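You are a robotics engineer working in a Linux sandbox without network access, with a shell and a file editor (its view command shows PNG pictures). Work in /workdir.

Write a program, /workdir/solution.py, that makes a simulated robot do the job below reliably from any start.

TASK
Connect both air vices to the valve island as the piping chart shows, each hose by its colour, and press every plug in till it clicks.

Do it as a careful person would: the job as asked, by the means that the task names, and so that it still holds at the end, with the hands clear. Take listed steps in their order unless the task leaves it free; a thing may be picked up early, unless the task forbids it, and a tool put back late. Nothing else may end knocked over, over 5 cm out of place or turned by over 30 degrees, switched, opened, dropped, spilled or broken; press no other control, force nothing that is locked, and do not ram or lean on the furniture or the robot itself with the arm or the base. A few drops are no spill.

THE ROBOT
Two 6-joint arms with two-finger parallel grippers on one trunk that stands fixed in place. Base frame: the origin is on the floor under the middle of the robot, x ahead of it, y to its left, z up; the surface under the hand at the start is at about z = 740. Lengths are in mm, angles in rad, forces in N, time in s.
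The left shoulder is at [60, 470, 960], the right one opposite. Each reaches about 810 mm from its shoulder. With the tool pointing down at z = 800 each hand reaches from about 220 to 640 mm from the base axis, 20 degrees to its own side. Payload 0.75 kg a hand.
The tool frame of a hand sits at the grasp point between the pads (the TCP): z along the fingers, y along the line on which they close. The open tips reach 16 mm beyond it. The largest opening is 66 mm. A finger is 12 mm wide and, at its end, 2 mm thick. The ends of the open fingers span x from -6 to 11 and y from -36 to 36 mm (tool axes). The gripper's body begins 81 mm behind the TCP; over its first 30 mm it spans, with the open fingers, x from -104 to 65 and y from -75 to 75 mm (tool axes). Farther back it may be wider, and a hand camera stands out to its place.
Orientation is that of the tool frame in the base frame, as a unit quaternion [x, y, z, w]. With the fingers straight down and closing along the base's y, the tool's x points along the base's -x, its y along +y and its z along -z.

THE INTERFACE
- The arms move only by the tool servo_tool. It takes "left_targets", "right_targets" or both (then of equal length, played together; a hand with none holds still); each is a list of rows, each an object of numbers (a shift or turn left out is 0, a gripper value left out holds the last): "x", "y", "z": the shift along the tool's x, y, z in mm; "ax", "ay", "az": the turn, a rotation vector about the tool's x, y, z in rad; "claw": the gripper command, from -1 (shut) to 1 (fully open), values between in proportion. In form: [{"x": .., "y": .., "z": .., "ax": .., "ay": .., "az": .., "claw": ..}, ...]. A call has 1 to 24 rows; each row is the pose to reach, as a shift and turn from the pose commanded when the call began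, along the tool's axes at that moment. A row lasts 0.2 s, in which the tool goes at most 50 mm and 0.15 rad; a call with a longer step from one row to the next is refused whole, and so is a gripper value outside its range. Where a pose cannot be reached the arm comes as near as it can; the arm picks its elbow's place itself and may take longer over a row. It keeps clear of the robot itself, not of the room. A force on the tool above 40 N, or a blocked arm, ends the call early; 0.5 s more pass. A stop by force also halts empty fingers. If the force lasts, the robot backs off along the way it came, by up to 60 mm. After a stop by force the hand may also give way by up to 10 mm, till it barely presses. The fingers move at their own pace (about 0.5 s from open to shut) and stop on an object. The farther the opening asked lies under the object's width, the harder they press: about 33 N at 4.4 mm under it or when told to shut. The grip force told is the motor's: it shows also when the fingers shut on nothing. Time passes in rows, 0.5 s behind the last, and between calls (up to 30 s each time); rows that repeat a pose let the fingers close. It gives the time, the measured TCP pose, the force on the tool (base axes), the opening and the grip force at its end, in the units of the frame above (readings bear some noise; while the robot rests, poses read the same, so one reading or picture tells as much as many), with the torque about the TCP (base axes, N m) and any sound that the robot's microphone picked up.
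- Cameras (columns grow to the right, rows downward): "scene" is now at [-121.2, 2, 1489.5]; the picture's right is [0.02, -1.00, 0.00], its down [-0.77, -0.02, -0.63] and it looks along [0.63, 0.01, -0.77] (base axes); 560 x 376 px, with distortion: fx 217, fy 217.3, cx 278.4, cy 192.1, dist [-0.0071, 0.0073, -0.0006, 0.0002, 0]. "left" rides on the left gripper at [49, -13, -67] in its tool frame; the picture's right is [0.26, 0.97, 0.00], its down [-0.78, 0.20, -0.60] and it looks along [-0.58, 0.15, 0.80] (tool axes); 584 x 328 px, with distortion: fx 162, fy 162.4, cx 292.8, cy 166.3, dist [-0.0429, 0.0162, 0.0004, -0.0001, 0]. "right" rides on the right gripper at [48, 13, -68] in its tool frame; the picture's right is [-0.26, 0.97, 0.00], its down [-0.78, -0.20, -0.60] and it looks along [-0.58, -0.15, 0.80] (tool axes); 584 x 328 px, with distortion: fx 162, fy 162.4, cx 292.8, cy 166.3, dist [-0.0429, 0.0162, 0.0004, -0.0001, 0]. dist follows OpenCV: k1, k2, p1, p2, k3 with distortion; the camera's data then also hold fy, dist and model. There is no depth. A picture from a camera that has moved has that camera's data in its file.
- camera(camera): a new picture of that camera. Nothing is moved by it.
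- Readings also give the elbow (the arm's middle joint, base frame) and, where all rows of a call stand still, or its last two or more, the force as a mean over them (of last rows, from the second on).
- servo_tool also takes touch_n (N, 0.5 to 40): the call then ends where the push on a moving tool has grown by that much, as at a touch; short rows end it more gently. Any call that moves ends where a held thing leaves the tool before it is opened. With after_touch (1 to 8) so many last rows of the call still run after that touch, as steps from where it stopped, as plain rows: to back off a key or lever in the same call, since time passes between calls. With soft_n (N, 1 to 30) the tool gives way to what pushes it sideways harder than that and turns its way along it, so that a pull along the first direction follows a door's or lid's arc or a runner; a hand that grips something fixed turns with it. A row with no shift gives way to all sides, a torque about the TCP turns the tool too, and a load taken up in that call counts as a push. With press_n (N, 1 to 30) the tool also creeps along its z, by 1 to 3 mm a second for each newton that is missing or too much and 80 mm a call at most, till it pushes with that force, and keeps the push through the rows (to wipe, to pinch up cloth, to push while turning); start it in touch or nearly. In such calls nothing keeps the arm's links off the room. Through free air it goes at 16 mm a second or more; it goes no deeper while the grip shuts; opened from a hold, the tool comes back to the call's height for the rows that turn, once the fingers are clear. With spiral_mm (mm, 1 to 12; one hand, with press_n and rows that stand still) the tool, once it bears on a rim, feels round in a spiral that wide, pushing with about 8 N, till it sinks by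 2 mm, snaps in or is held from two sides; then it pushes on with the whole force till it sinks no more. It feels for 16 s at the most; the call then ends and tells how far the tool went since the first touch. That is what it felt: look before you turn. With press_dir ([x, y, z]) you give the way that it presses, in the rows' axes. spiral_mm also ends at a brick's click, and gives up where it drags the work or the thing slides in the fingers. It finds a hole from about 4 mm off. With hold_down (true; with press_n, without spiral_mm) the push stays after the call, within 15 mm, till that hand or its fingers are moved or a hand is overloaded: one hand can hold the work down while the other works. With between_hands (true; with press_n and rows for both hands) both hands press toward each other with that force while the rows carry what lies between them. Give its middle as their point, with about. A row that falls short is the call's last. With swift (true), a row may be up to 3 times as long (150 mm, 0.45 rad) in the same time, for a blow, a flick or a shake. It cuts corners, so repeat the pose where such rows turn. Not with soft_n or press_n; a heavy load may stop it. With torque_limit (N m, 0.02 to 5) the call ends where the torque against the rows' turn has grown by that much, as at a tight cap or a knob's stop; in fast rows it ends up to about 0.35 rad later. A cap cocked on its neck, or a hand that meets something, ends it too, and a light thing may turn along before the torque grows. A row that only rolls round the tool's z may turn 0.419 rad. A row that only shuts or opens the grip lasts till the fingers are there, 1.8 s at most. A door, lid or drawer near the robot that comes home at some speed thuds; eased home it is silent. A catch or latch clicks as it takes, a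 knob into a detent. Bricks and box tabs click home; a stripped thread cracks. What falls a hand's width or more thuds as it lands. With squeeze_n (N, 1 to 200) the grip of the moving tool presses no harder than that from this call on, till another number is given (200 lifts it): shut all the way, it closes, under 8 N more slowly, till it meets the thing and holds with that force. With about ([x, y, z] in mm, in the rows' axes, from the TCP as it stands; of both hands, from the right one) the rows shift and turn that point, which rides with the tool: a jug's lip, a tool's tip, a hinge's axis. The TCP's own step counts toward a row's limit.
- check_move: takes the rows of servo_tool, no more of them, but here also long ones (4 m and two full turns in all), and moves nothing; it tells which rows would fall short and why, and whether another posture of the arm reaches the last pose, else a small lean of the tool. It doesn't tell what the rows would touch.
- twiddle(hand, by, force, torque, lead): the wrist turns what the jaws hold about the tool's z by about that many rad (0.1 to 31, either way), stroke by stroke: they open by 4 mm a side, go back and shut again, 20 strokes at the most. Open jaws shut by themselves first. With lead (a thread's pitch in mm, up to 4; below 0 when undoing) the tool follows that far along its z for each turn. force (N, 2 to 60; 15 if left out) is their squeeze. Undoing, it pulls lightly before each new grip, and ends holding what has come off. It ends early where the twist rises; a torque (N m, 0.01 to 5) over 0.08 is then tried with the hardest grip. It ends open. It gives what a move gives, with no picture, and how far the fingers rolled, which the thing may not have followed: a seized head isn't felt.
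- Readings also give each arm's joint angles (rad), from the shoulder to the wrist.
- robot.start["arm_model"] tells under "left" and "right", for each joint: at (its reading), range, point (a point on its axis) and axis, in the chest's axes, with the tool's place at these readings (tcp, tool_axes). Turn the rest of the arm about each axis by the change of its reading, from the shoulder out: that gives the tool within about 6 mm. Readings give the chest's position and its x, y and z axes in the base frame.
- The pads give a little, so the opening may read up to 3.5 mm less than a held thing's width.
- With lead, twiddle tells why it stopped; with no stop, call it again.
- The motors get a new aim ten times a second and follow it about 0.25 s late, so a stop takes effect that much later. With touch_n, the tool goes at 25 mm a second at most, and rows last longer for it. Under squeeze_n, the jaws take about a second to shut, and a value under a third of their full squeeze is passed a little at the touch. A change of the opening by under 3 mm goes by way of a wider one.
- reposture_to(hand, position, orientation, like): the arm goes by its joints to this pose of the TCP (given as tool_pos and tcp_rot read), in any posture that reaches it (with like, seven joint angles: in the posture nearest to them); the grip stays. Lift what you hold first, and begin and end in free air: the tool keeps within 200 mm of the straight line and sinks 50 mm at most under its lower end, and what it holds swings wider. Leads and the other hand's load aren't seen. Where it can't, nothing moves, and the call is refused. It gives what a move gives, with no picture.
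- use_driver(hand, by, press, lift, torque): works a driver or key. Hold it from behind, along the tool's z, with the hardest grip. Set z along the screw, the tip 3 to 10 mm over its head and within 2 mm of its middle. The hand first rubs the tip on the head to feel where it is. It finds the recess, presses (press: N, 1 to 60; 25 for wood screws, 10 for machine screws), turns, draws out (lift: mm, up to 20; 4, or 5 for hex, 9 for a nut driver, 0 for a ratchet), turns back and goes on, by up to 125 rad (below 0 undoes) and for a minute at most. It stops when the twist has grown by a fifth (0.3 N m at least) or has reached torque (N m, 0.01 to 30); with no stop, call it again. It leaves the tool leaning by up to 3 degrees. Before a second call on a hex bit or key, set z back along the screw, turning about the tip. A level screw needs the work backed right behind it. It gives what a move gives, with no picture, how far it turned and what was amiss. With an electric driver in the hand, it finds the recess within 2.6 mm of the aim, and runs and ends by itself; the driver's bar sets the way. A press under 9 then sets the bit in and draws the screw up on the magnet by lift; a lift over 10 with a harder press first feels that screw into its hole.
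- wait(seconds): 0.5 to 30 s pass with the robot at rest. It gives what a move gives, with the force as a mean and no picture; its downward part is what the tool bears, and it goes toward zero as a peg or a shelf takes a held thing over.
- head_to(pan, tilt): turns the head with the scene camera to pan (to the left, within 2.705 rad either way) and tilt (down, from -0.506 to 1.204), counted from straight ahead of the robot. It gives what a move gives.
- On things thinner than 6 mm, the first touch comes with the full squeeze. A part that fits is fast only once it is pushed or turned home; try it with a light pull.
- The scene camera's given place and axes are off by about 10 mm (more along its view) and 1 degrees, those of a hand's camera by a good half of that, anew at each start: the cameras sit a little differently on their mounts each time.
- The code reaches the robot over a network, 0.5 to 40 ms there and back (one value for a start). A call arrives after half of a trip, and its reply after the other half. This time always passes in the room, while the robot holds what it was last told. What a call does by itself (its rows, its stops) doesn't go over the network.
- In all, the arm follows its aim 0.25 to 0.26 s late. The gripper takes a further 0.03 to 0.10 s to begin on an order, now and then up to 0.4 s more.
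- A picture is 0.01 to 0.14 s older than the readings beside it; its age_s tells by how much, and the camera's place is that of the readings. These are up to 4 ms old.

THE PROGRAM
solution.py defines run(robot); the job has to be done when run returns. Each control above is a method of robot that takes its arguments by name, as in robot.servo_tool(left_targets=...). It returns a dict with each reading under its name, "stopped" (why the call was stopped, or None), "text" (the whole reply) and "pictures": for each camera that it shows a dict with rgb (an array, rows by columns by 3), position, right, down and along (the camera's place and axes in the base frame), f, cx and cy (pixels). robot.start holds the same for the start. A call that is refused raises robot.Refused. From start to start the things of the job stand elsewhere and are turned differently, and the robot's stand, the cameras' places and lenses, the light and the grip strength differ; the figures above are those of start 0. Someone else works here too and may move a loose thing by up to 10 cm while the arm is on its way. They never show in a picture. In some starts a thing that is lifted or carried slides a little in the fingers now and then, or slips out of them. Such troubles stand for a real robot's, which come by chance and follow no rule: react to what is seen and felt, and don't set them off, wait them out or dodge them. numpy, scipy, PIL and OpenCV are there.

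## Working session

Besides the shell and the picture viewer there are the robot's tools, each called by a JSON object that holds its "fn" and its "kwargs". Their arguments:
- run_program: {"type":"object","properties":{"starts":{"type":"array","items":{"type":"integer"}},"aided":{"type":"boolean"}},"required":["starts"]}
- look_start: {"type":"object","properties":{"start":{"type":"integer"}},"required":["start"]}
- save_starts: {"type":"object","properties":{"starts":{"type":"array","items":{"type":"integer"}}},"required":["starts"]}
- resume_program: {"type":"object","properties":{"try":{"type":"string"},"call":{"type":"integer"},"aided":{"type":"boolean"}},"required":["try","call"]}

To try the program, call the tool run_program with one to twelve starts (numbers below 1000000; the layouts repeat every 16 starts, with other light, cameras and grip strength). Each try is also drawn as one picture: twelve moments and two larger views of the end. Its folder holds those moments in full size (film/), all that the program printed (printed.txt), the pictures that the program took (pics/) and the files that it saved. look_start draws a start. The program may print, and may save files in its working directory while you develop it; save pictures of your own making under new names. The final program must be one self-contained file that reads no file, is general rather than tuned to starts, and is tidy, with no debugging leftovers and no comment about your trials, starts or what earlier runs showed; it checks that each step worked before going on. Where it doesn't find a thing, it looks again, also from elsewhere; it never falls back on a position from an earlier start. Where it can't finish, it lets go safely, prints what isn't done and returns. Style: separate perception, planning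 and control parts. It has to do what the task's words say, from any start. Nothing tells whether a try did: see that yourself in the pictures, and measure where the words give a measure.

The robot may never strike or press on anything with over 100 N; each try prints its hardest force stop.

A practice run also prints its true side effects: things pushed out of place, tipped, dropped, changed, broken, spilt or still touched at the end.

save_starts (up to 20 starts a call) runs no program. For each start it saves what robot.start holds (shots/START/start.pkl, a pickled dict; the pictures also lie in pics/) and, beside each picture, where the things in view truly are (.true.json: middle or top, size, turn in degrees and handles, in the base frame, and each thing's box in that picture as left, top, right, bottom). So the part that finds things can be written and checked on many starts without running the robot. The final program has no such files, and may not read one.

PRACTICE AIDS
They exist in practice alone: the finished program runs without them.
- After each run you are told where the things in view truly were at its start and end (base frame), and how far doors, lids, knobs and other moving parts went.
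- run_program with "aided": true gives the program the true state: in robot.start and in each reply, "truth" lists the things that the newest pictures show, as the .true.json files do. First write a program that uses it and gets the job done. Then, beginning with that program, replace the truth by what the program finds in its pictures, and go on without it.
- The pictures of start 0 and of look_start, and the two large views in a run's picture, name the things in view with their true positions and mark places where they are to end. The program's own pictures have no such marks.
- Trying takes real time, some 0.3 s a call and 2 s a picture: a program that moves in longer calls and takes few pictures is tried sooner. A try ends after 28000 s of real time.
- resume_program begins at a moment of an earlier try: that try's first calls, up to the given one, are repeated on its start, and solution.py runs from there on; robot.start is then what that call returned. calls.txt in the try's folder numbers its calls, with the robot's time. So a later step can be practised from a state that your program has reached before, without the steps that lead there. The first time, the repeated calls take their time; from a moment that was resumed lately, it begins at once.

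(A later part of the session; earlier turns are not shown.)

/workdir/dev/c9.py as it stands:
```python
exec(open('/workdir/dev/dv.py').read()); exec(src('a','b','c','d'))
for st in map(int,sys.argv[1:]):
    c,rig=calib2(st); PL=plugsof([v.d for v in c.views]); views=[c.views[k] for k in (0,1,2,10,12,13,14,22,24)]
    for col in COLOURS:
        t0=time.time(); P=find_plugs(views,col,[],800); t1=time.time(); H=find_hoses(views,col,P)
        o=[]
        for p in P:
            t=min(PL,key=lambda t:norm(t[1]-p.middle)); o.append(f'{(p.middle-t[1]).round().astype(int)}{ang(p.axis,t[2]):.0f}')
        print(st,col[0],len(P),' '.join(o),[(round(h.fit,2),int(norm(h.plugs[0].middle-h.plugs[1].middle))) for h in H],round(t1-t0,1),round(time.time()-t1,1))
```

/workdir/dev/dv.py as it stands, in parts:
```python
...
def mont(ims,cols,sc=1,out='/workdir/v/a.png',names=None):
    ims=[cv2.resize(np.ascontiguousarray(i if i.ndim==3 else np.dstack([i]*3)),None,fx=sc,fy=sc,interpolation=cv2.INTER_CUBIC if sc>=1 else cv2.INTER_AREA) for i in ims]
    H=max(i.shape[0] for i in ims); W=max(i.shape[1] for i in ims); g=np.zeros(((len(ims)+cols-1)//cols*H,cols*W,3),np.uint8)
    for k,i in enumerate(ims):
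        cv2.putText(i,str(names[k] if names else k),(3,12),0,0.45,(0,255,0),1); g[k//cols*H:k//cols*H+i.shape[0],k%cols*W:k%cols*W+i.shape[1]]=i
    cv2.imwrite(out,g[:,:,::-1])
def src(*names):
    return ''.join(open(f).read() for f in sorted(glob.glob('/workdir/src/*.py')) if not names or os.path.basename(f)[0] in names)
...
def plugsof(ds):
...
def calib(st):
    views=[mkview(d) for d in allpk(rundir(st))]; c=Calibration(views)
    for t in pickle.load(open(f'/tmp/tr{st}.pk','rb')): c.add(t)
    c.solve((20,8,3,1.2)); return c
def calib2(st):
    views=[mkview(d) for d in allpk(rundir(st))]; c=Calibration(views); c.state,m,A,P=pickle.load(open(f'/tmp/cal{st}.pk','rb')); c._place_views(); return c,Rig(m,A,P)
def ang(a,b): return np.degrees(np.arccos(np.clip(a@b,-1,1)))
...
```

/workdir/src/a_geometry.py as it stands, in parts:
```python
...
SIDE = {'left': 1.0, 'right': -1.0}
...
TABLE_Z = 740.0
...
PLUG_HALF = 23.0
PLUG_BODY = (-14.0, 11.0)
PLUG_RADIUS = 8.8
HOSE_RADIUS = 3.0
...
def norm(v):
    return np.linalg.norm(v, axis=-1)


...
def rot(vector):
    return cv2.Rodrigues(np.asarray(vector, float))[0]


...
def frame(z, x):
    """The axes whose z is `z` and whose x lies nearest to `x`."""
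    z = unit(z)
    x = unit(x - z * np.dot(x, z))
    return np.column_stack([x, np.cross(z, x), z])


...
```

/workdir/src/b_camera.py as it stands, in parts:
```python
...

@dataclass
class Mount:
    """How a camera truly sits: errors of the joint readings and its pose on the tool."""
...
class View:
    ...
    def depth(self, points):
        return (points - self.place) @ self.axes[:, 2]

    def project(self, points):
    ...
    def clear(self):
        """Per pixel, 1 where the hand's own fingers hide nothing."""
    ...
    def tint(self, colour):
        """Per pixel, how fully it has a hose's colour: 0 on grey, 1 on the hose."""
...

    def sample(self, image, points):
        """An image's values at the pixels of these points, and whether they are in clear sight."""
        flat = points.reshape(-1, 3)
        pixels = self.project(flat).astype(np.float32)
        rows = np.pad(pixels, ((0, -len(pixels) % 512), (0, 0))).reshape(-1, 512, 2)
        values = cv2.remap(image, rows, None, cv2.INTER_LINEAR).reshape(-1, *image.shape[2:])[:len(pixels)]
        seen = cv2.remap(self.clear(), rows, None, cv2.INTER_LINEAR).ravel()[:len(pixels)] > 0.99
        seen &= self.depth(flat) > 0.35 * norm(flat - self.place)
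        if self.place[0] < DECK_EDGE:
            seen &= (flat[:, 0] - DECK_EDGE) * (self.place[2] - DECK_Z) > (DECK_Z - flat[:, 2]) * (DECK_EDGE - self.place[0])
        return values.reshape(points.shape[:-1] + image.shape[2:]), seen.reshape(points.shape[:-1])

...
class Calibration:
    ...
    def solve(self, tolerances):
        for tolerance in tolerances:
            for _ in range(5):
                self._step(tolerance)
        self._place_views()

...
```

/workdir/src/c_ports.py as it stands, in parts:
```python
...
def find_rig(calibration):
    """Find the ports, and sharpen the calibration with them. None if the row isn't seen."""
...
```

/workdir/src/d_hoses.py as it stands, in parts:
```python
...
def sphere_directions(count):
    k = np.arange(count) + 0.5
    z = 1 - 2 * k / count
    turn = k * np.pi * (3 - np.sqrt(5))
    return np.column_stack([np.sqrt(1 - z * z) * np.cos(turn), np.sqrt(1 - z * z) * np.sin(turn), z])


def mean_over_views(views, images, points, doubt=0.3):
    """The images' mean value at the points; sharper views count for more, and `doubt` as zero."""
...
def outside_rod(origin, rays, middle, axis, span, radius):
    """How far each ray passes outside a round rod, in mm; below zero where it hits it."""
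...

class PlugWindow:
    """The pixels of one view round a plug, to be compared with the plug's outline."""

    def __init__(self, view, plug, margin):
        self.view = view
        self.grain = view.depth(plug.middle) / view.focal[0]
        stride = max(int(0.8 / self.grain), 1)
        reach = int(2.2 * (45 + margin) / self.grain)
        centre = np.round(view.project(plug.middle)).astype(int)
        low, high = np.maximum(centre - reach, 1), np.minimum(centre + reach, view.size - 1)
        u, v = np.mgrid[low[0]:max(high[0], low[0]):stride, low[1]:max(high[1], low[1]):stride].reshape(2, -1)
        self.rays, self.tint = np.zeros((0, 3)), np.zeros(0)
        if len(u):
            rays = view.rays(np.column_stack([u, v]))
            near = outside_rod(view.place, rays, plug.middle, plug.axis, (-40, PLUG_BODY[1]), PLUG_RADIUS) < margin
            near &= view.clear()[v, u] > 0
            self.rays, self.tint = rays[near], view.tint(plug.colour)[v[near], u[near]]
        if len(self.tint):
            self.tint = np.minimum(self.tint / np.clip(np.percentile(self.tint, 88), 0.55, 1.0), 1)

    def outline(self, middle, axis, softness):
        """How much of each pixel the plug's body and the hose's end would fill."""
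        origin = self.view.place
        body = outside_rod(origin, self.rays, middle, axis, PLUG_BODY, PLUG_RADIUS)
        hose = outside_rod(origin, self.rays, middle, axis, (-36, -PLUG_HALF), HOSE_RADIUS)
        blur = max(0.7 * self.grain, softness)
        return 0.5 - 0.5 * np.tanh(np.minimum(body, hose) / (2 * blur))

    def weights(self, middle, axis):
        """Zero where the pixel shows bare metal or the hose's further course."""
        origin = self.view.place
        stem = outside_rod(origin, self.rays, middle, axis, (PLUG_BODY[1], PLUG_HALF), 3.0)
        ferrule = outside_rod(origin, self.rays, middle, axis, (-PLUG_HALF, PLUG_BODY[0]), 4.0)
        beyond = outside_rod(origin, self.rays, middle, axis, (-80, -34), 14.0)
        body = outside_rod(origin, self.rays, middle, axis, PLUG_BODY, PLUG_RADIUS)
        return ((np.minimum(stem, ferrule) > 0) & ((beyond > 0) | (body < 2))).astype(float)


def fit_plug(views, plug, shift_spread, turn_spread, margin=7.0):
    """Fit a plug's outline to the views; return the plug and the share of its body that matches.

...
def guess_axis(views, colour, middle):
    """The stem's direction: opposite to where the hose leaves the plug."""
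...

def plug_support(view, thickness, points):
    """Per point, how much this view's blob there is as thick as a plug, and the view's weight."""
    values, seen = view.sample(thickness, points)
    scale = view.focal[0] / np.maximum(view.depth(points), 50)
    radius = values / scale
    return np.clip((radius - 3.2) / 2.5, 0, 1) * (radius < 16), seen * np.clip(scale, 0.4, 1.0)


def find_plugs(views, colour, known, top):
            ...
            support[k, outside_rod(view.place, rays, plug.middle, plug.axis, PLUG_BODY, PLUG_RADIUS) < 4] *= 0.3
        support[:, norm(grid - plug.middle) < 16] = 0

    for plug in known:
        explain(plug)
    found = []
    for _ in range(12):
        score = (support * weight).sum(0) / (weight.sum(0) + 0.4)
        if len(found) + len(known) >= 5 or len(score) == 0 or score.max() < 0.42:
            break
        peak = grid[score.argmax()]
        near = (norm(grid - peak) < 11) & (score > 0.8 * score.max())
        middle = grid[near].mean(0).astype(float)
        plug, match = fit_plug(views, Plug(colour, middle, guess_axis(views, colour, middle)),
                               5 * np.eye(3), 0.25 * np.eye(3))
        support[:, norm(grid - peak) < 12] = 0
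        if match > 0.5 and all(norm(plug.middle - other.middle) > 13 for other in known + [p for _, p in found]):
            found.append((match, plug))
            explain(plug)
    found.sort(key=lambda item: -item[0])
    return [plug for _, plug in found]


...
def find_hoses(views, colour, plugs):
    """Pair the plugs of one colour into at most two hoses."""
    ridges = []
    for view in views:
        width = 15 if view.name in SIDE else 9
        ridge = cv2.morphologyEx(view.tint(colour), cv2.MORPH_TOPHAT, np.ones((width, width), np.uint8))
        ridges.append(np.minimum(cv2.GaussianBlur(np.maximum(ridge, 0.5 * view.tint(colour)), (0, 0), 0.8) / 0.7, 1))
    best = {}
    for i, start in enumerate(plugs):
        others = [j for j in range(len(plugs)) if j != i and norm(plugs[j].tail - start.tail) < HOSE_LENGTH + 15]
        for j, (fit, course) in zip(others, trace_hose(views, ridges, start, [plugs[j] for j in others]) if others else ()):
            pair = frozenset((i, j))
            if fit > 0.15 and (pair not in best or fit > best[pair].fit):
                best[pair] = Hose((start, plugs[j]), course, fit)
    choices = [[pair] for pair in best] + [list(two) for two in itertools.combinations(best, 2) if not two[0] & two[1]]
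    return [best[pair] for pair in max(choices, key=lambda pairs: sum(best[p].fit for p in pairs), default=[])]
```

View /workdir/v/a.png

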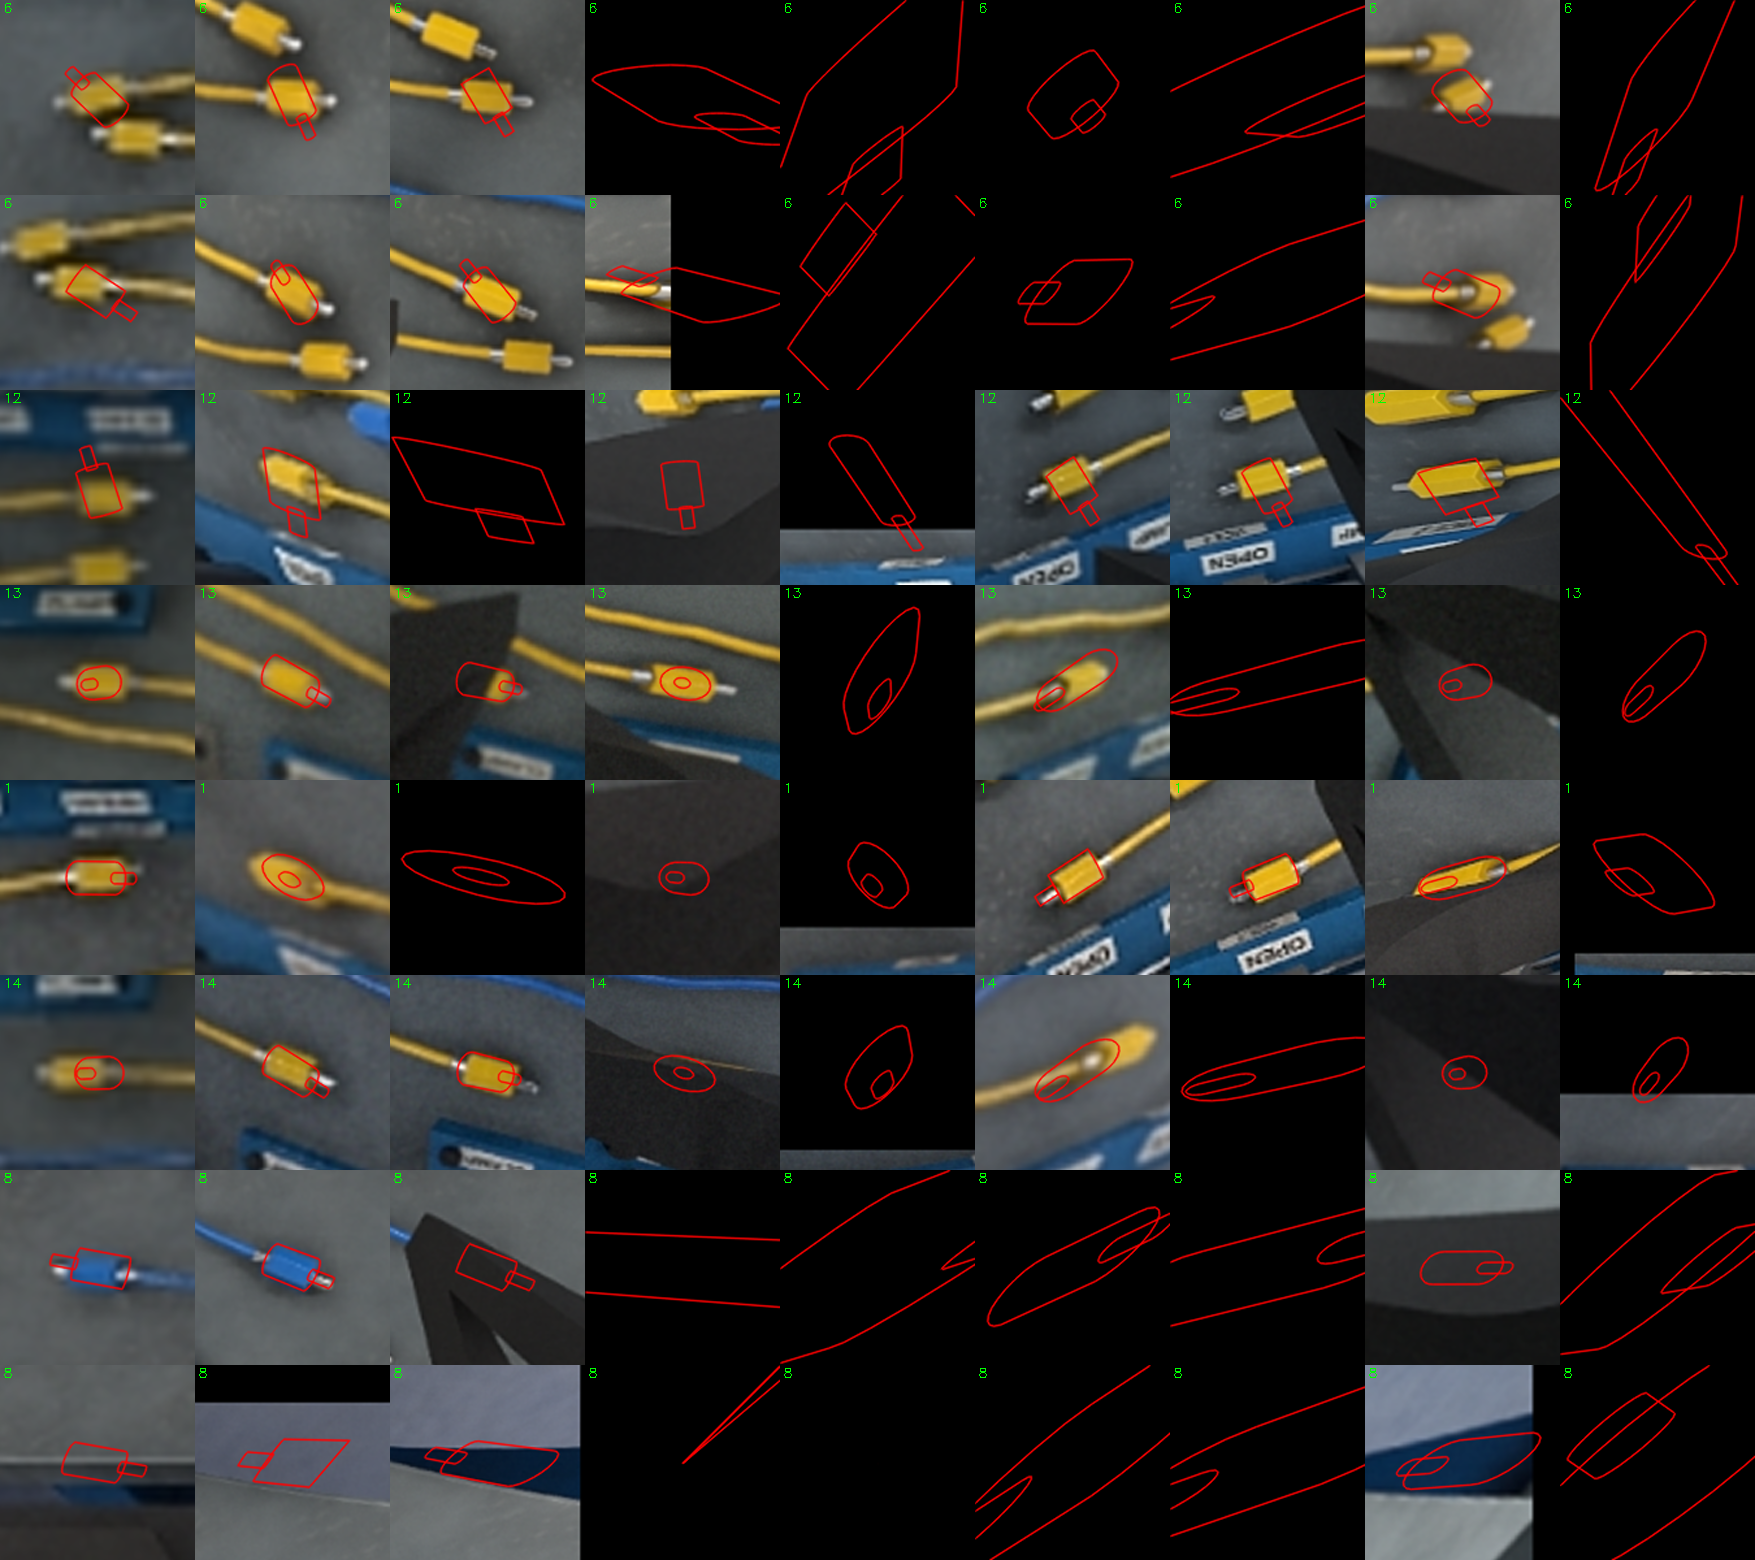

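```bash
cd /workdir; python3 - <<'E'
s=open('src/d_hoses.py').read()
a=s.index('class PlugWindow'); b=s.index('def plug_support')
s=s[:a]+'''class PlugWindow:
    """The pixels of one view round a plug, to be compared with the plug's outline."""

    def __init__(self, view, plug, margin, nudge):
        self.view = view
        self.grain = view.depth(plug.middle) / view.focal[0]
        self.sideways = frame(plug.middle - view.place, view.axes[:, 0])[:, :2]
        middle = plug.middle + self.sideways @ nudge
        corners = view.project(middle + (STUB + margin) * sphere_directions(30))
        low = np.clip(corners.min(0), 1, view.size - 1).astype(int)
        high = np.clip(corners.max(0), 1, view.size - 1).astype(int)
        stride = max(int(0.9 / self.grain), 1)
        u, v = np.mgrid[low[0]:high[0]:stride, low[1]:high[1]:stride].reshape(2, -1)
        self.rays, self.tint = np.zeros((0, 3)), np.zeros(0)
        if len(u) == 0:
            return
        rays = view.rays(np.column_stack([u, v]))

        def outside(span, radius):
            return outside_rod(view.place, rays, middle, plug.axis, span, radius)

        body = outside(PLUG_BODY, PLUG_RADIUS)
        metal = np.minimum(outside((PLUG_BODY[1], PLUG_HALF), 3.0), outside((-PLUG_HALF, PLUG_BODY[0]), 4.0))
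        beside_stub = outside((-STUB + 6, PLUG_BODY[0]), HOSE_RADIUS + margin) < 0
        keep = ((body < margin) | beside_stub) & (view.clear()[v, u] > 0) & ((metal > 0) | (margin > 6))
        self.rays, self.tint = rays[keep], view.tint(plug.colour)[v[keep], u[keep]]
        if len(self.tint):
            self.tint = np.minimum(self.tint / np.clip(np.percentile(self.tint, 90), 0.55, 1.0), 1)

    def outline(self, middle, axis, nudge, softness):
        """How much of each pixel the plug's body and the hose's end would fill."""
        origin = self.view.place - self.sideways @ nudge
        body = outside_rod(origin, self.rays, middle, axis, PLUG_BODY, PLUG_RADIUS)
        hose = outside_rod(origin, self.rays, middle, axis, (-STUB - 10, -PLUG_HALF), HOSE_RADIUS)
        blur = max(0.55 * self.grain, softness)
        return 0.5 - 0.5 * np.tanh(np.minimum(body, hose) / (2 * blur))


def fit_plug(views, plug, shift_spread, turn_spread, slack=None):
    """Fit a plug's outline to the views; return the plug and the share of its outline that matches.

    The spreads are 3 x 3 matrices whose columns span the error that the guess may have.
    `slack` tells for each view how far its sight line may be off, in mm.
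    """
    slack = [0.8 + 0.004 * norm(plug.middle - view.place) for view in views] if slack is None else slack
    facing = [k for k, view in enumerate(views) if view.depth(plug.middle) > max(40, 0.4 * norm(plug.middle - view.place))]
    x, match = np.zeros(6 + 2 * len(views)), 0.0

    def pose(y):
        return plug.middle + shift_spread @ y[:3], rot(turn_spread @ y[3:6]) @ plug.axis

    for softness, margin in ((1.0, 9.0), (0.5, 5.0), (0.25, 4.0)):
        current = Plug(plug.colour, *pose(x))
        windows = {k: PlugWindow(views[k], current, margin, slack[k] * x[6 + 2 * k:][:2]) for k in facing}
        windows = {k: w for k, w in windows.items() if len(w.tint) > 12 and w.tint.max() > 0.5}
        for _ in range(5):
            normal, pull, both, either = np.eye(len(x)), x.copy(), 0.0, 1.0
            for k, window in windows.items():
                own = np.r_[0:6, 6 + 2 * k, 7 + 2 * k]
                trials = x[own] + np.vstack([np.zeros(8), 0.01 * np.eye(8)])
                fills = np.array([window.outline(*pose(y), slack[k] * y[6:], softness) for y in trials])
                slope, miss = (fills[1:] - fills[0]) / 0.01, fills[0] - window.tint
                normal[np.ix_(own, own)] += 6 * slope @ slope.T
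                pull[own] += 6 * slope @ miss
                both += np.minimum(fills[0], window.tint).sum()
                either += np.maximum(fills[0], window.tint).sum()
            change = np.linalg.solve(normal, pull)
            x, match = x - change / max(1.0, np.abs(change).max() / 0.6), both / either
    return Plug(plug.colour, *pose(x)), float(match)


def guess_pose(views, colour, near):
    """A rough pose for a plug near this place: a thick body with a thin hose behind it."""
    middles = near + 4.0 * np.array(list(itertools.product((-1, 0, 1), repeat=3)))
    middles = middles[middles[:, 2] > TABLE_Z + 2]
    axes = sphere_directions(700)
    axes = axes[(axes[:, 2] < 0.4) & (near[2] - 45 * axes[:, 2] > TABLE_Z)]

    def along(images, stations):
        points = middles[:, None] + np.reshape(stations, (-1, 1, 1, 1)) * axes
        return mean_over_views(views, images, points.astype(np.float32)).mean(0)

    tints = [view.tint(colour) for view in views]
    score = (1.5 * along([view.ridge(colour) for view in views], [-29, -36, -43, -50])
             + along(tints, [-11, -1, 8]) - 0.7 * along(tints, [17, 24]))
    i, j = np.unravel_index(score.argmax(), score.shape)
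    return Plug(colour, middles[i], axes[j])


'''+s[b:]
s=s.replace('''        middle = grid[near].mean(0).astype(float)
        plug, match = fit_plug(views, Plug(colour, middle, guess_axis(views, colour, middle)),
                               5 * np.eye(3), 0.25 * np.eye(3))
''','''        guess = guess_pose(views, colour, grid[near].mean(0).astype(float))
        plug, match = fit_plug(views, guess, 4 * np.eye(3), 0.15 * np.eye(3))
''').replace(">= 5 or len(score)",">= 6 or len(score)")
a=s.index('    ridges = []\n'); b=s.index('    best = {}\n')
s=s[:a]+"    ridges = [np.maximum(view.ridge(colour), 0.5 * view.tint(colour)) for view in views]\n"+s[b:]
s=s.replace('''@dataclass
class Plug:''','''STUB = 46.0


@dataclass
class Plug:''')
open('src/d_hoses.py','w').write(s)
s=open('src/b_camera.py').read()
s=s.replace('''    def sample(self, image, points):''','''    def ridge(self, colour):
        """Per pixel, how much it looks like a thin line of a hose's colour."""
        if (colour, 'ridge') not in self._tints:
            disc = cv2.getStructuringElement(cv2.MORPH_ELLIPSE, (11, 11) if self.name in SIDE else (7, 7))
            ridge = cv2.morphologyEx(self.tint(colour), cv2.MORPH_TOPHAT, disc)
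            self._tints[colour, 'ridge'] = np.minimum(cv2.GaussianBlur(ridge, (0, 0), 0.8) / 0.7, 1)
        return self._tints[colour, 'ridge']

    def sample(self, image, points):''')
open('src/b_camera.py','w').write(s)
E
python3 dev/c9.py $(seq 0 15)
```

```text
0 b 4 [2 2 3]5 [0 2 2]3 [2 1 2]6 [-1  0  3]2 [(0.54, 423), (0.71, 424)] 1.2 2.1
0 y 4 [3 4 4]10 [0 4 3]4 [ 1 -2  3]4 [0 1 1]3 [(0.79, 419), (0.68, 423)] 1.2 2.0
1 b 4 [ 6  1 -2]2 [5 1 1]4 [6 2 7]2 [ 7  0 -2]9 [(0.75, 424), (0.71, 424)] 1.1 2.0
1 y 4 [6 1 2]8 [4 2 4]1 [5 0 0]11 [ 9 -3 -9]8 [(0.76, 424), (0.67, 429)] 1.2 2.0
2 b 4 [3 3 3]3 [-8  5  2]2 [ 1  6 -1]2 [-3  3  0]2 [(0.72, 425), (0.8, 418)] 1.2 2.1
2 y 4 [3 6 2]3 [-4  7 -3]5 [-4  6  1]8 [-1  6  1]7 [(0.75, 423), (0.71, 426)] 1.3 2.1
3 b 3 [ 6 -4  4]3 [ 0 -2  0]7 [ 6 -5 -1]1 [(0.62, 418)] 1.0 1.6
3 y 4 [ 2 -1  8]2 [ 8 -5  1]2 [ 7 -4 -4]2 [ 1 -2  1]2 [(0.71, 423), (0.65, 423)] 1.2 2.1
4 b 4 [1 0 4]3 [-1 -1  2]4 [2 2 0]3 [ 0 -2  1]7 [(0.74, 425), (0.75, 422)] 1.2 1.9
4 y 4 [2 3 5]4 [0 1 5]3 [-4  1  7]5 [-2  2  3]2 [(0.66, 423), (0.68, 425)] 1.0 1.9
5 b 6 [5 3 1]2 [-2  4  4]9 [3 8 2]6 [ 2  6 -2]3 [  8 115   8]26 [12 90  7]158 [(0.55, 428), (0.76, 422)] 1.3 2.9
5 y 4 [6 7 0]7 [3 4 2]17 [4 6 7]5 [ 2  5 -1]4 [(0.66, 424), (0.79, 424)] 1.2 2.0
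6 b 6 [7 0 2]5 [ 9  1 -2]4 [6 1 0]8 [ 3 -1  5]9 [-40 159  11]97 [-38 123   6]109 [(0.74, 424), (0.63, 422)] 1.7 3.2
6 y 4 [8 4 1]6 [6 1 2]4 [ 4 -2  4]3 [ 7 -3  6]1 [(0.76, 419), (0.49, 422)] 1.2 2.0
7 b 5 [-5  0  4]3 [-3  4  2]2 [-6  0  3]2 [-95 272  74]78 [ 37 320   5]93 [(0.75, 421)] 1.2 2.5
7 y 4 [1 5 1]5 [-1  1  5]5 [-2  3  3]1 [-4  3  0]0 [(0.7, 422), (0.73, 425)] 1.2 2.0
8 b 5 [-6  2 13]8 [1 5 3]5 [-3  3  2]5 [ 4  4 -1]4 [-116   85   14]14 [(0.74, 423), (0.64, 424)] 1.3 2.5
8 y 4 [6 3 3]2 [ 2  3 -1]4 [3 4 4]8 [0 3 2]0 [(0.77, 425), (0.7, 424)] 1.2 2.0
9 b 6 [-4 -1  5]4 [-5 -2  3]4 [-6 -3  1]3 [-7  1  2]3 [-92 273  49]85 [-100  264   27]157 [(0.75, 423), (0.6, 422)] 1.5 3.0
9 y 4 [-8 -2  3]5 [-6 -2  3]4 [-6 -2 -1]1 [-5 -4  0]1 [(0.75, 425), (0.58, 425)] 1.3 2.1
10 b 5 [ 0 -3  6]2 [2 1 2]6 [ 1 -4  2]2 [-2  0  5]4 [-119  190    0]94 [(0.66, 421)] 1.7 2.6
10 y 5 [4 2 5]5 [-1  0  1]2 [ 3 -2  3]4 [ 3 -2 -3]21 [ -3 -45  -5]40 [(0.69, 422), (0.67, 417)] 1.6 2.6
11 b 6 [-5 -6  1]5 [-2 -5  3]4 [ 2 -5  2]3 [-1 -8  3]25 [124 270  39]71 [137 303   5]80 [(0.7, 424), (0.69, 426)] 1.4 3.1
11 y 4 [-2 -8  2]2 [-7 -5  4]3 [-1 -7  3]5 [-10  -7   4]4 [(0.73, 424), (0.78, 424)] 1.2 2.0
12 b 4 [ 0 -3  1]1 [ 1 -3  6]2 [ 3 -1  6]3 [ 2 -5 -4]3 [(0.69, 428), (0.77, 428)] 1.2 2.0
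12 y 4 [-1 -3  0]3 [-2 -4  1]1 [ 2 -2 -1]11 [ 2 -3 -1]4 [(0.78, 426), (0.71, 426)] 1.2 2.2
13 b 5 [3 0 3]1 [5 0 3]4 [ 8 -2  7]1 [ 9 -3 -1]13 [ 92 357   9]29 [(0.77, 423), (0.76, 424)] 1.5 2.2
13 y 4 [ 1 -2  0]3 [4 1 6]2 [ 5 -3  7]4 [ 8 -4 -1]26 [(0.68, 425), (0.69, 417)] 1.3 2.1
14 b 6 [0 2 9]7 [5 2 1]2 [11  3 -1]5 [9 4 0]2 [-77 177  20]42 [-77 168   6]112 [(0.67, 424), (0.75, 425)] 2.1 3.0
14 y 4 [13  4 -1]6 [ 9  3 -2]9 [9 4 2]7 [11  0  0]8 [(0.75, 424), (0.55, 421)] 1.3 2.2
15 b 6 [-7  3  2]0 [-13   0   6]1 [-6  1  3]1 [-10   1   9]7 [ 24 -13  -9]10 [67 26 10]140 [(0.67, 424), (0.54, 423)] 1.6 3.1
15 y 4 [-5  5  4]3 [-8  0  0]11 [-9  3  3]1 [-12   1   4]7 [(0.77, 421), (0.62, 423)] 1.3 2.1
```

```bash
cd /workdir; python3 - <<'E'
s=open('src/d_hoses.py').read()
s=s.replace('''        """How much of each pixel the plug's body and the hose's end would fill."""
        origin = self.view.place - self.sideways @ nudge
''','''        """How much of each pixel the plug's body and the hose's end would fill.

        `nudge` is this view's own error: a shift across the sight line and a swelling of the outline.
        """
        origin = self.view.place - self.sideways @ nudge[:2]
''').replace("np.tanh(np.minimum(body, hose) / (2 * blur))","np.tanh((np.minimum(body, hose) - nudge[2]) / (2 * blur))")
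s=s.replace("middle = plug.middle + self.sideways @ nudge\n","middle = plug.middle + self.sideways @ nudge[:2]\n")
s=s.replace("    x, match = np.zeros(6 + 2 * len(views)), 0.0\n","    slack = np.column_stack([slack, slack, np.full(len(views), 0.6)])\n    x, match = np.zeros(6 + 3 * len(views)), 0.0\n")
s=s.replace("slack[k] * x[6 + 2 * k:][:2]","slack[k] * x[6 + 3 * k:][:3]").replace("own = np.r_[0:6, 6 + 2 * k, 7 + 2 * k]","own = np.r_[0:6, 6 + 3 * k:9 + 3 * k]").replace("np.zeros(8), 0.01 * np.eye(8)","np.zeros(9), 0.01 * np.eye(9)")
s=s.replace("+= 6 * slope @ slope.T","+= 2 * slope @ slope.T").replace("+= 6 * slope @ miss","+= 2 * slope @ miss")
s=s.replace("[0.8 + 0.004 * norm(","[0.4 + 0.003 * norm(")
open('src/d_hoses.py','w').write(s)
E
cat > dev/c11.py <<'E'
exec(open('/workdir/dev/dv.py').read()); exec(src('a','b','c','d'))
# dimensions of the plug, from close views, in the calibrated frame
E=[]
D={st:calib2(st) for st in range(16)}
def test():
    out=[]
    for st,(c,rig) in D.items():
        PL=plugsof([v.d for v in c.views]); o=[]
        for col,p,a in PL:
            vs=[v for v in c.views if v.name in SIDE and norm(v.place-p)<300 and v.sample(v.tint(col),p[None])[1][0]]
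            if len(vs)<2: continue
            g=guess_pose(vs,col,p+SH[st]); f,m=fit_plug(vs,Plug(col,g.middle,a),4*np.eye(3),0.15*np.eye(3)); e=f.middle-p
            o.append(np.r_[e,a,ang(f.axis,a),m,np.degrees(f.axis[2]-a[2]),np.degrees(np.cross(a,f.axis)[2]),col=='blue'])
        o=np.array(o); SH[st]=np.median(o[:,:3],0)*[1,1,0]; o[:,:3]-=SH[st]; out.append(o)
    o=np.vstack(out); al=(o[:,:3]*o[:,3:6]).sum(1)
    print(len(o),'along',np.median(al).round(2),'z',np.percentile(o[:,2],[10,50,90]),'ang',np.percentile(o[:,6],[50,90,98]),'match',np.percentile(o[:,7],[5,50]),'pitch',np.percentile(o[:,8],[10,50,90]),'yaw',np.percentile(o[:,9],[10,50,90]))
SH={st:np.zeros(3) for st in D}; test(); test()
for PLUG_BODY,PLUG_RADIUS,STUB in (((-14,11),8.8,38),((-14,12),8.8,46),((-13,11),8.8,46),((-14,11),8.3,46),((-14,11),9.3,46)):
    print(PLUG_BODY,PLUG_RADIUS,STUB); test()
E
python3 dev/c11.py
```

```text
116 along -0.29 z [-1.68 -0.24  1.47] ang [ 2.14  6.52 14.51] match [0.82 0.86] pitch [-5.54 -0.15  2.36] yaw [-1.68  0.18  1.95]
116 along -0.22 z [-1.7  -0.34  1.64] ang [ 2.13  6.12 14.75] match [0.82 0.86] pitch [-5.49 -0.2   2.27] yaw [-1.7   0.12  1.95]
(-14, 11) 8.8 38
116 along -0.25 z [-1.55 -0.24  1.62] ang [ 2.33  7.82 13.14] match [0.82 0.87] pitch [-7.19 -0.94  1.99] yaw [-1.79  0.12  1.99]
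(-14, 12) 8.8 46
116 along -0.57 z [-2.77 -0.75  1.31] ang [ 2.19  8.26 19.51] match [0.81 0.86] pitch [-7.87 -0.56  2.45] yaw [-1.82  0.13  1.9 ]
(-13, 11) 8.8 46
116 along -0.66 z [-1.11  0.15  2.03] ang [ 2.03  3.88 11.9 ] match [0.83 0.87] pitch [-3.48 -0.11  2.32] yaw [-1.72  0.14  1.89]
(-14, 11) 8.3 46
116 along -0.36 z [-0.89  0.39  2.21] ang [ 2.12  4.26 12.45] match [0.82 0.86] pitch [-3.29 -0.01  2.55] yaw [-1.77  0.04  1.81]
(-14, 11) 9.3 46
116 along -0.09 z [-2.69 -0.88  1.05] ang [ 2.24  8.4  19.52] match [0.81 0.86] pitch [-6.37 -0.63  2.24] yaw [-1.78  0.23  2.14]
```

```bash
cd /workdir; sed -i 's/^for PLUG_BODY,PLUG_RADIUS,STUB in .*/for PLUG_BODY,PLUG_RADIUS,STUB in (((-13.5,10.5),8.4,46),((-13,10),8.4,46),((-13.5,10),8.1,46),((-13.5,10.5),8.4,54)):/' dev/c11.py; python3 dev/c11.py | tail -8; sed -i 's/^PLUG_BODY = .*/PLUG_BODY = (-13.5, 10.5)/; s/^PLUG_RADIUS = .*/PLUG_RADIUS = 8.4/' src/a_geometry.py;  python3 dev/c9.py $(seq 0 15) | cut -c1-150
```

```text
(-13.5, 10.5) 8.4 46
116 along -0.38 z [-0.44  0.8   2.79] ang [1.9  3.86 8.21] match [0.82 0.87] pitch [-2.07  0.2   2.53] yaw [-1.72  0.15  1.82]
(-13, 10) 8.4 46
116 along -0.43 z [0.01 1.32 3.44] ang [1.96 3.35 5.87] match [0.83 0.87] pitch [-1.85  0.53  2.53] yaw [-1.67  0.11  1.85]
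(-13.5, 10) 8.1 46
116 along -0.33 z [0.22 1.52 3.97] ang [2.04 3.55 6.26] match [0.82 0.86] pitch [-1.75  0.75  2.89] yaw [-1.71  0.07  1.85]
(-13.5, 10.5) 8.4 54
116 along -0.38 z [-0.38  0.92  3.  ] ang [1.99 3.62 6.45] match [0.82 0.86] pitch [-1.49  0.94  2.9 ] yaw [-1.55  0.11  1.79]
0 b 4 [0 1 0]5 [-1  0  1]4 [1 1 0]2 [1 0 0]1 [(0.7, 424), (0.55, 424)] 1.3 2.0
0 y 4 [2 2 1]3 [1 2 0]3 [0 0 0]2 [0 0 1]3 [(0.79, 423), (0.69, 424)] 1.3 2.2
1 b 4 [5 0 0]1 [ 5  1 -1]2 [5 0 1]15 [ 5 -1 -1]1 [(0.76, 423), (0.72, 426)] 1.5 2.4
1 y 4 [ 5  0 -1]4 [5 0 0]2 [ 4 -1  1]8 [ 3  0 -1]2 [(0.76, 426), (0.69, 425)] 1.5 2.4
2 b 4 [-7  5  1]5 [ 1  4 -1]3 [-1  4 -1]2 [-5  4  0]2 [(0.79, 420), (0.72, 425)] 1.4 2.4
2 y 4 [-6  4  0]3 [0 5 0]3 [-6  5  0]3 [-2  6  1]4 [(0.76, 423), (0.72, 425)] 1.7 2.6
3 b 3 [-1 -3  2]6 [ 5 -4  0]3 [ 4 -7  1]6 [(0.63, 417)] 1.4 1.9
3 y 4 [ 5 -5  1]2 [ 1 -1  2]2 [ 4 -5  0]4 [-1 -2  2]2 [(0.72, 423), (0.64, 421)] 1.7 2.6
4 b 4 [0 0 0]2 [0 1 1]2 [-2  0  0]2 [-1  0  0]1 [(0.75, 425), (0.76, 425)] 1.4 2.4
4 y 4 [0 0 0]3 [-1  0  0]2 [-5  1  7]13 [-1  1  1]3 [(0.66, 426), (0.66, 425)] 1.4 2.0
5 b 6 [5 4 1]3 [3 7 1]5 [-1  4  0]3 [ 2  3 -1]3 [  4 113   2]23 [10 95 13]168 [(0.54, 424), (0.78, 423)] 1.8 3.1
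5 y 4 [4 7 2]3 [5 6 1]3 [2 3 0]6 [0 5 0]3 [(0.67, 424), (0.81, 424)] 1.5 2.3
6 b 6 [ 6  0 -1]2 [7 1 0]4 [4 1 2]6 [5 0 2]11 [-45 180  -2]86 [-42 135   2]13 [(0.75, 424), (0.63, 424)] 2.0 3.5
6 y 4 [ 6 -2 -1]5 [7 2 0]2 [7 0 0]4 [6 1 1]6 [(0.47, 422), (0.77, 423)] 1.4 2.2
7 b 5 [-3  3  0]2 [-5  0  1]1 [-6  1  1]4 [ 37 320   5]103 [-107  285   53]80 [(0.75, 424)] 1.5 2.5
7 y 4 [0 3 0]1 [-1  3 -1]3 [-3  1  0]1 [-5  1  1]3 [(0.7, 423), (0.74, 424)] 1.2 2.0
8 b 5 [-5  2 12]14 [2 4 1]5 [3 3 0]3 [-2  3  0]6 [-121   82   21]21 [(0.74, 424), (0.64, 425)] 1.5 2.5
8 y 4 [ 2  3 -1]5 [6 4 0]3 [4 3 2]7 [1 3 1]1 [(0.78, 425), (0.69, 425)] 1.4 2.0
9 b 6 [-5 -2  1]3 [-5 -2  1]2 [-6 -1  1]4 [-5 -3  0]6 [-98 270  50]111 [-102  306   11]44 [(0.75, 425), (0.61, 424)] 1.9 3.0
9 y 4 [-8 -2  1]6 [-8 -2  1]4 [-6 -2  1]2 [-5 -5  1]4 [(0.59, 424), (0.74, 425)] 1.7 2.1
10 b 5 [ 1 -3  2]2 [ 1 -3  1]3 [ 0 -1  2]3 [-1  0  3]2 [-119  176   10]91 [(0.66, 423)] 1.6 2.6
10 y 5 [2 1 1]2 [-1 -1  1]2 [ 2 -3  0]4 [ 1 -4 -2]10 [ -5 -46   1]39 [(0.7, 422), (0.67, 417)] 1.6 2.6
11 b 6 [-5 -6  0]4 [-4 -5  0]1 [ 2 -6  2]1 [-2 -7  3]26 [124 271  38]74 [137 303   5]78 [(0.7, 425), (0.7, 425)] 1.4 3.1
11 y 4 [-8 -6  0]3 [-2 -8  2]2 [-2 -7  1]3 [-8 -8  1]5 [(0.79, 425), (0.73, 425)] 1.2 2.0
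12 b 4 [ 0 -3  0]4 [ 2 -3  2]2 [ 2 -4  2]6 [ 0 -4  1]4 [(0.69, 425), (0.77, 425)] 1.3 2.0
12 y 4 [-1 -3  0]1 [-2 -4  0]5 [ 1 -3  1]6 [ 0 -5  1]2 [(0.79, 425), (0.71, 425)] 1.2 2.0
13 b 5 [ 0 -2  0]4 [ 8 -3  1]0 [ 3 -1  1]2 [ 8 -3  0]8 [ 93 361   5]41 [(0.78, 424), (0.75, 425)] 1.6 2.3
13 y 4 [ 0 -3  0]4 [ 3 -2  1]2 [ 7 -4  3]8 [ 7 -5  1]18 [(0.68, 425), (0.69, 420)] 1.6 2.5
14 b 5 [0 2 9]8 [ 5  2 -1]1 [9 3 0]4 [9 4 0]5 [-78 164  15]98 [(0.67, 424), (0.75, 425)] 2.0 3.5
14 y 4 [12  3 -2]2 [ 7  2 -1]1 [10  4  1]7 [5 3 2]10 [(0.76, 424), (0.56, 424)] 1.9 2.0
15 b 6 [-7  2  1]2 [-11   0   3]1 [-6  1  1]1 [-9  0  1]5 [69 42  5]159 [ 21 -15  -4]10 [(0.67, 424), (0.55, 424)] 1.7 2.9
15 y 4 [-6  2  0]2 [-8  2  1]2 [-9  0 -2]7 [-11   1   2]8 [(0.78, 424), (0.62, 424)] 1.2 2.0
```

```bash
cd /workdir; sed -i 's/^PLUG_RADIUS = .*/PLUG_RADIUS = 8.5/' src/a_geometry.py; sed -i 's/^STUB = .*/STUB = 50.0/' src/d_hoses.py; cat > dev/c12.py <<'E'
exec(open('/workdir/dev/dv.py').read()); exec(src('a','b','c','d'))
P=[];SL=[]
for st in range(16):
    c=calib(st); rig=find_rig(c); n=np.bincount(c.sightings[c.misses<0.7,1].astype(int),minlength=len(c.points))
    P.append((c.points[n>=4]-rig.middle)@rig.axes); good=np.bincount(c.sightings[c.misses<1,0].astype(int),minlength=25)
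    S=c.state[36:].reshape(-1,6).copy(); S[:,3:]=np.degrees(S[:,3:]); S[good<25]=np.nan; SL.append(S)
P=np.vstack(P); SL=np.array(SL); print(np.c_[np.nanmean(SL,0),np.nanstd(SL,0)][1:13])
im=np.full((760,1900,3),255,np.uint8)
def px(y,v,o): return int(950-2.1*y),int(o-2.1*v)
for y in range(-450,451,50): cv2.line(im,px(y,200,0),px(y,0,760),(220,220,220)); cv2.putText(im,str(y),px(y,0,755),0,0.4,(0,0,0))
for v in range(-80,161,20): cv2.line(im,px(450,v,340),px(-450,v,340),(220,220,220)); cv2.putText(im,str(v),px(450,v,340),0,0.4,(0,0,0))
for v in range(0,101,20): cv2.line(im,px(450,v,730),px(-450,v,730),(220,220,220)); cv2.putText(im,str(v),px(450,v,730),0,0.4,(0,0,0))
for x,y,z in P:
    if -80<x<160: cv2.circle(im,px(y,x,340),2,tuple(int(k) for k in cv2.applyColorMap(np.uint8([[np.clip(z*2.8,0,255)]]),cv2.COLORMAP_JET)[0,0][::-1]),-1)
    if -70<x<90 and z<100: cv2.circle(im,px(y,z,730),2,(255,0,0) if x>15 else (0,0,0),-1)
mont([im],1)
E
python3 dev/c12.py 2>&1 | grep -v Warn
```

```text
[[ 0.09  0.16 -0.14  0.02  0.03  0.03  0.12  0.17  0.17  0.05  0.04  0.02]
 [ 0.06  0.04 -0.05 -0.01  0.06  0.01  0.21  0.19  0.23  0.01  0.03  0.03]
 [-0.17 -0.07 -0.14  0.02  0.01 -0.02  0.29  0.1   0.21  0.05  0.03  0.06]
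 [-0.12  0.1   0.08 -0.02  0.02  0.03  0.16  0.21  0.19  0.03  0.04  0.04]
 [ 0.   -0.   -0.01 -0.02 -0.    0.01  0.24  0.25  0.24  0.07  0.02  0.06]
 [ 0.02  0.01 -0.07 -0.    0.02 -0.04  0.18  0.12  0.25  0.05  0.04  0.04]
 [-0.07  0.11  0.03  0.02 -0.01  0.02  0.14  0.2   0.33  0.06  0.04  0.05]
 [ 0.07 -0.13 -0.06 -0.   -0.03 -0.02  0.1   0.19  0.21  0.05  0.03  0.04]
 [ 0.11 -0.12 -0.01 -0.02 -0.02 -0.01  0.28  0.23  0.28  0.05  0.05  0.07]
 [ 0.23 -0.12  0.02  0.   -0.   -0.02  0.3   0.15  0.3   0.04  0.03  0.03]
 [-0.05 -0.09  0.03 -0.03  0.01  0.    0.23  0.16  0.31  0.02  0.05  0.05]
 [-0.16  0.12  0.08 -0.04 -0.02  0.01  0.29  0.29  0.31  0.05  0.04  0.03]]
```

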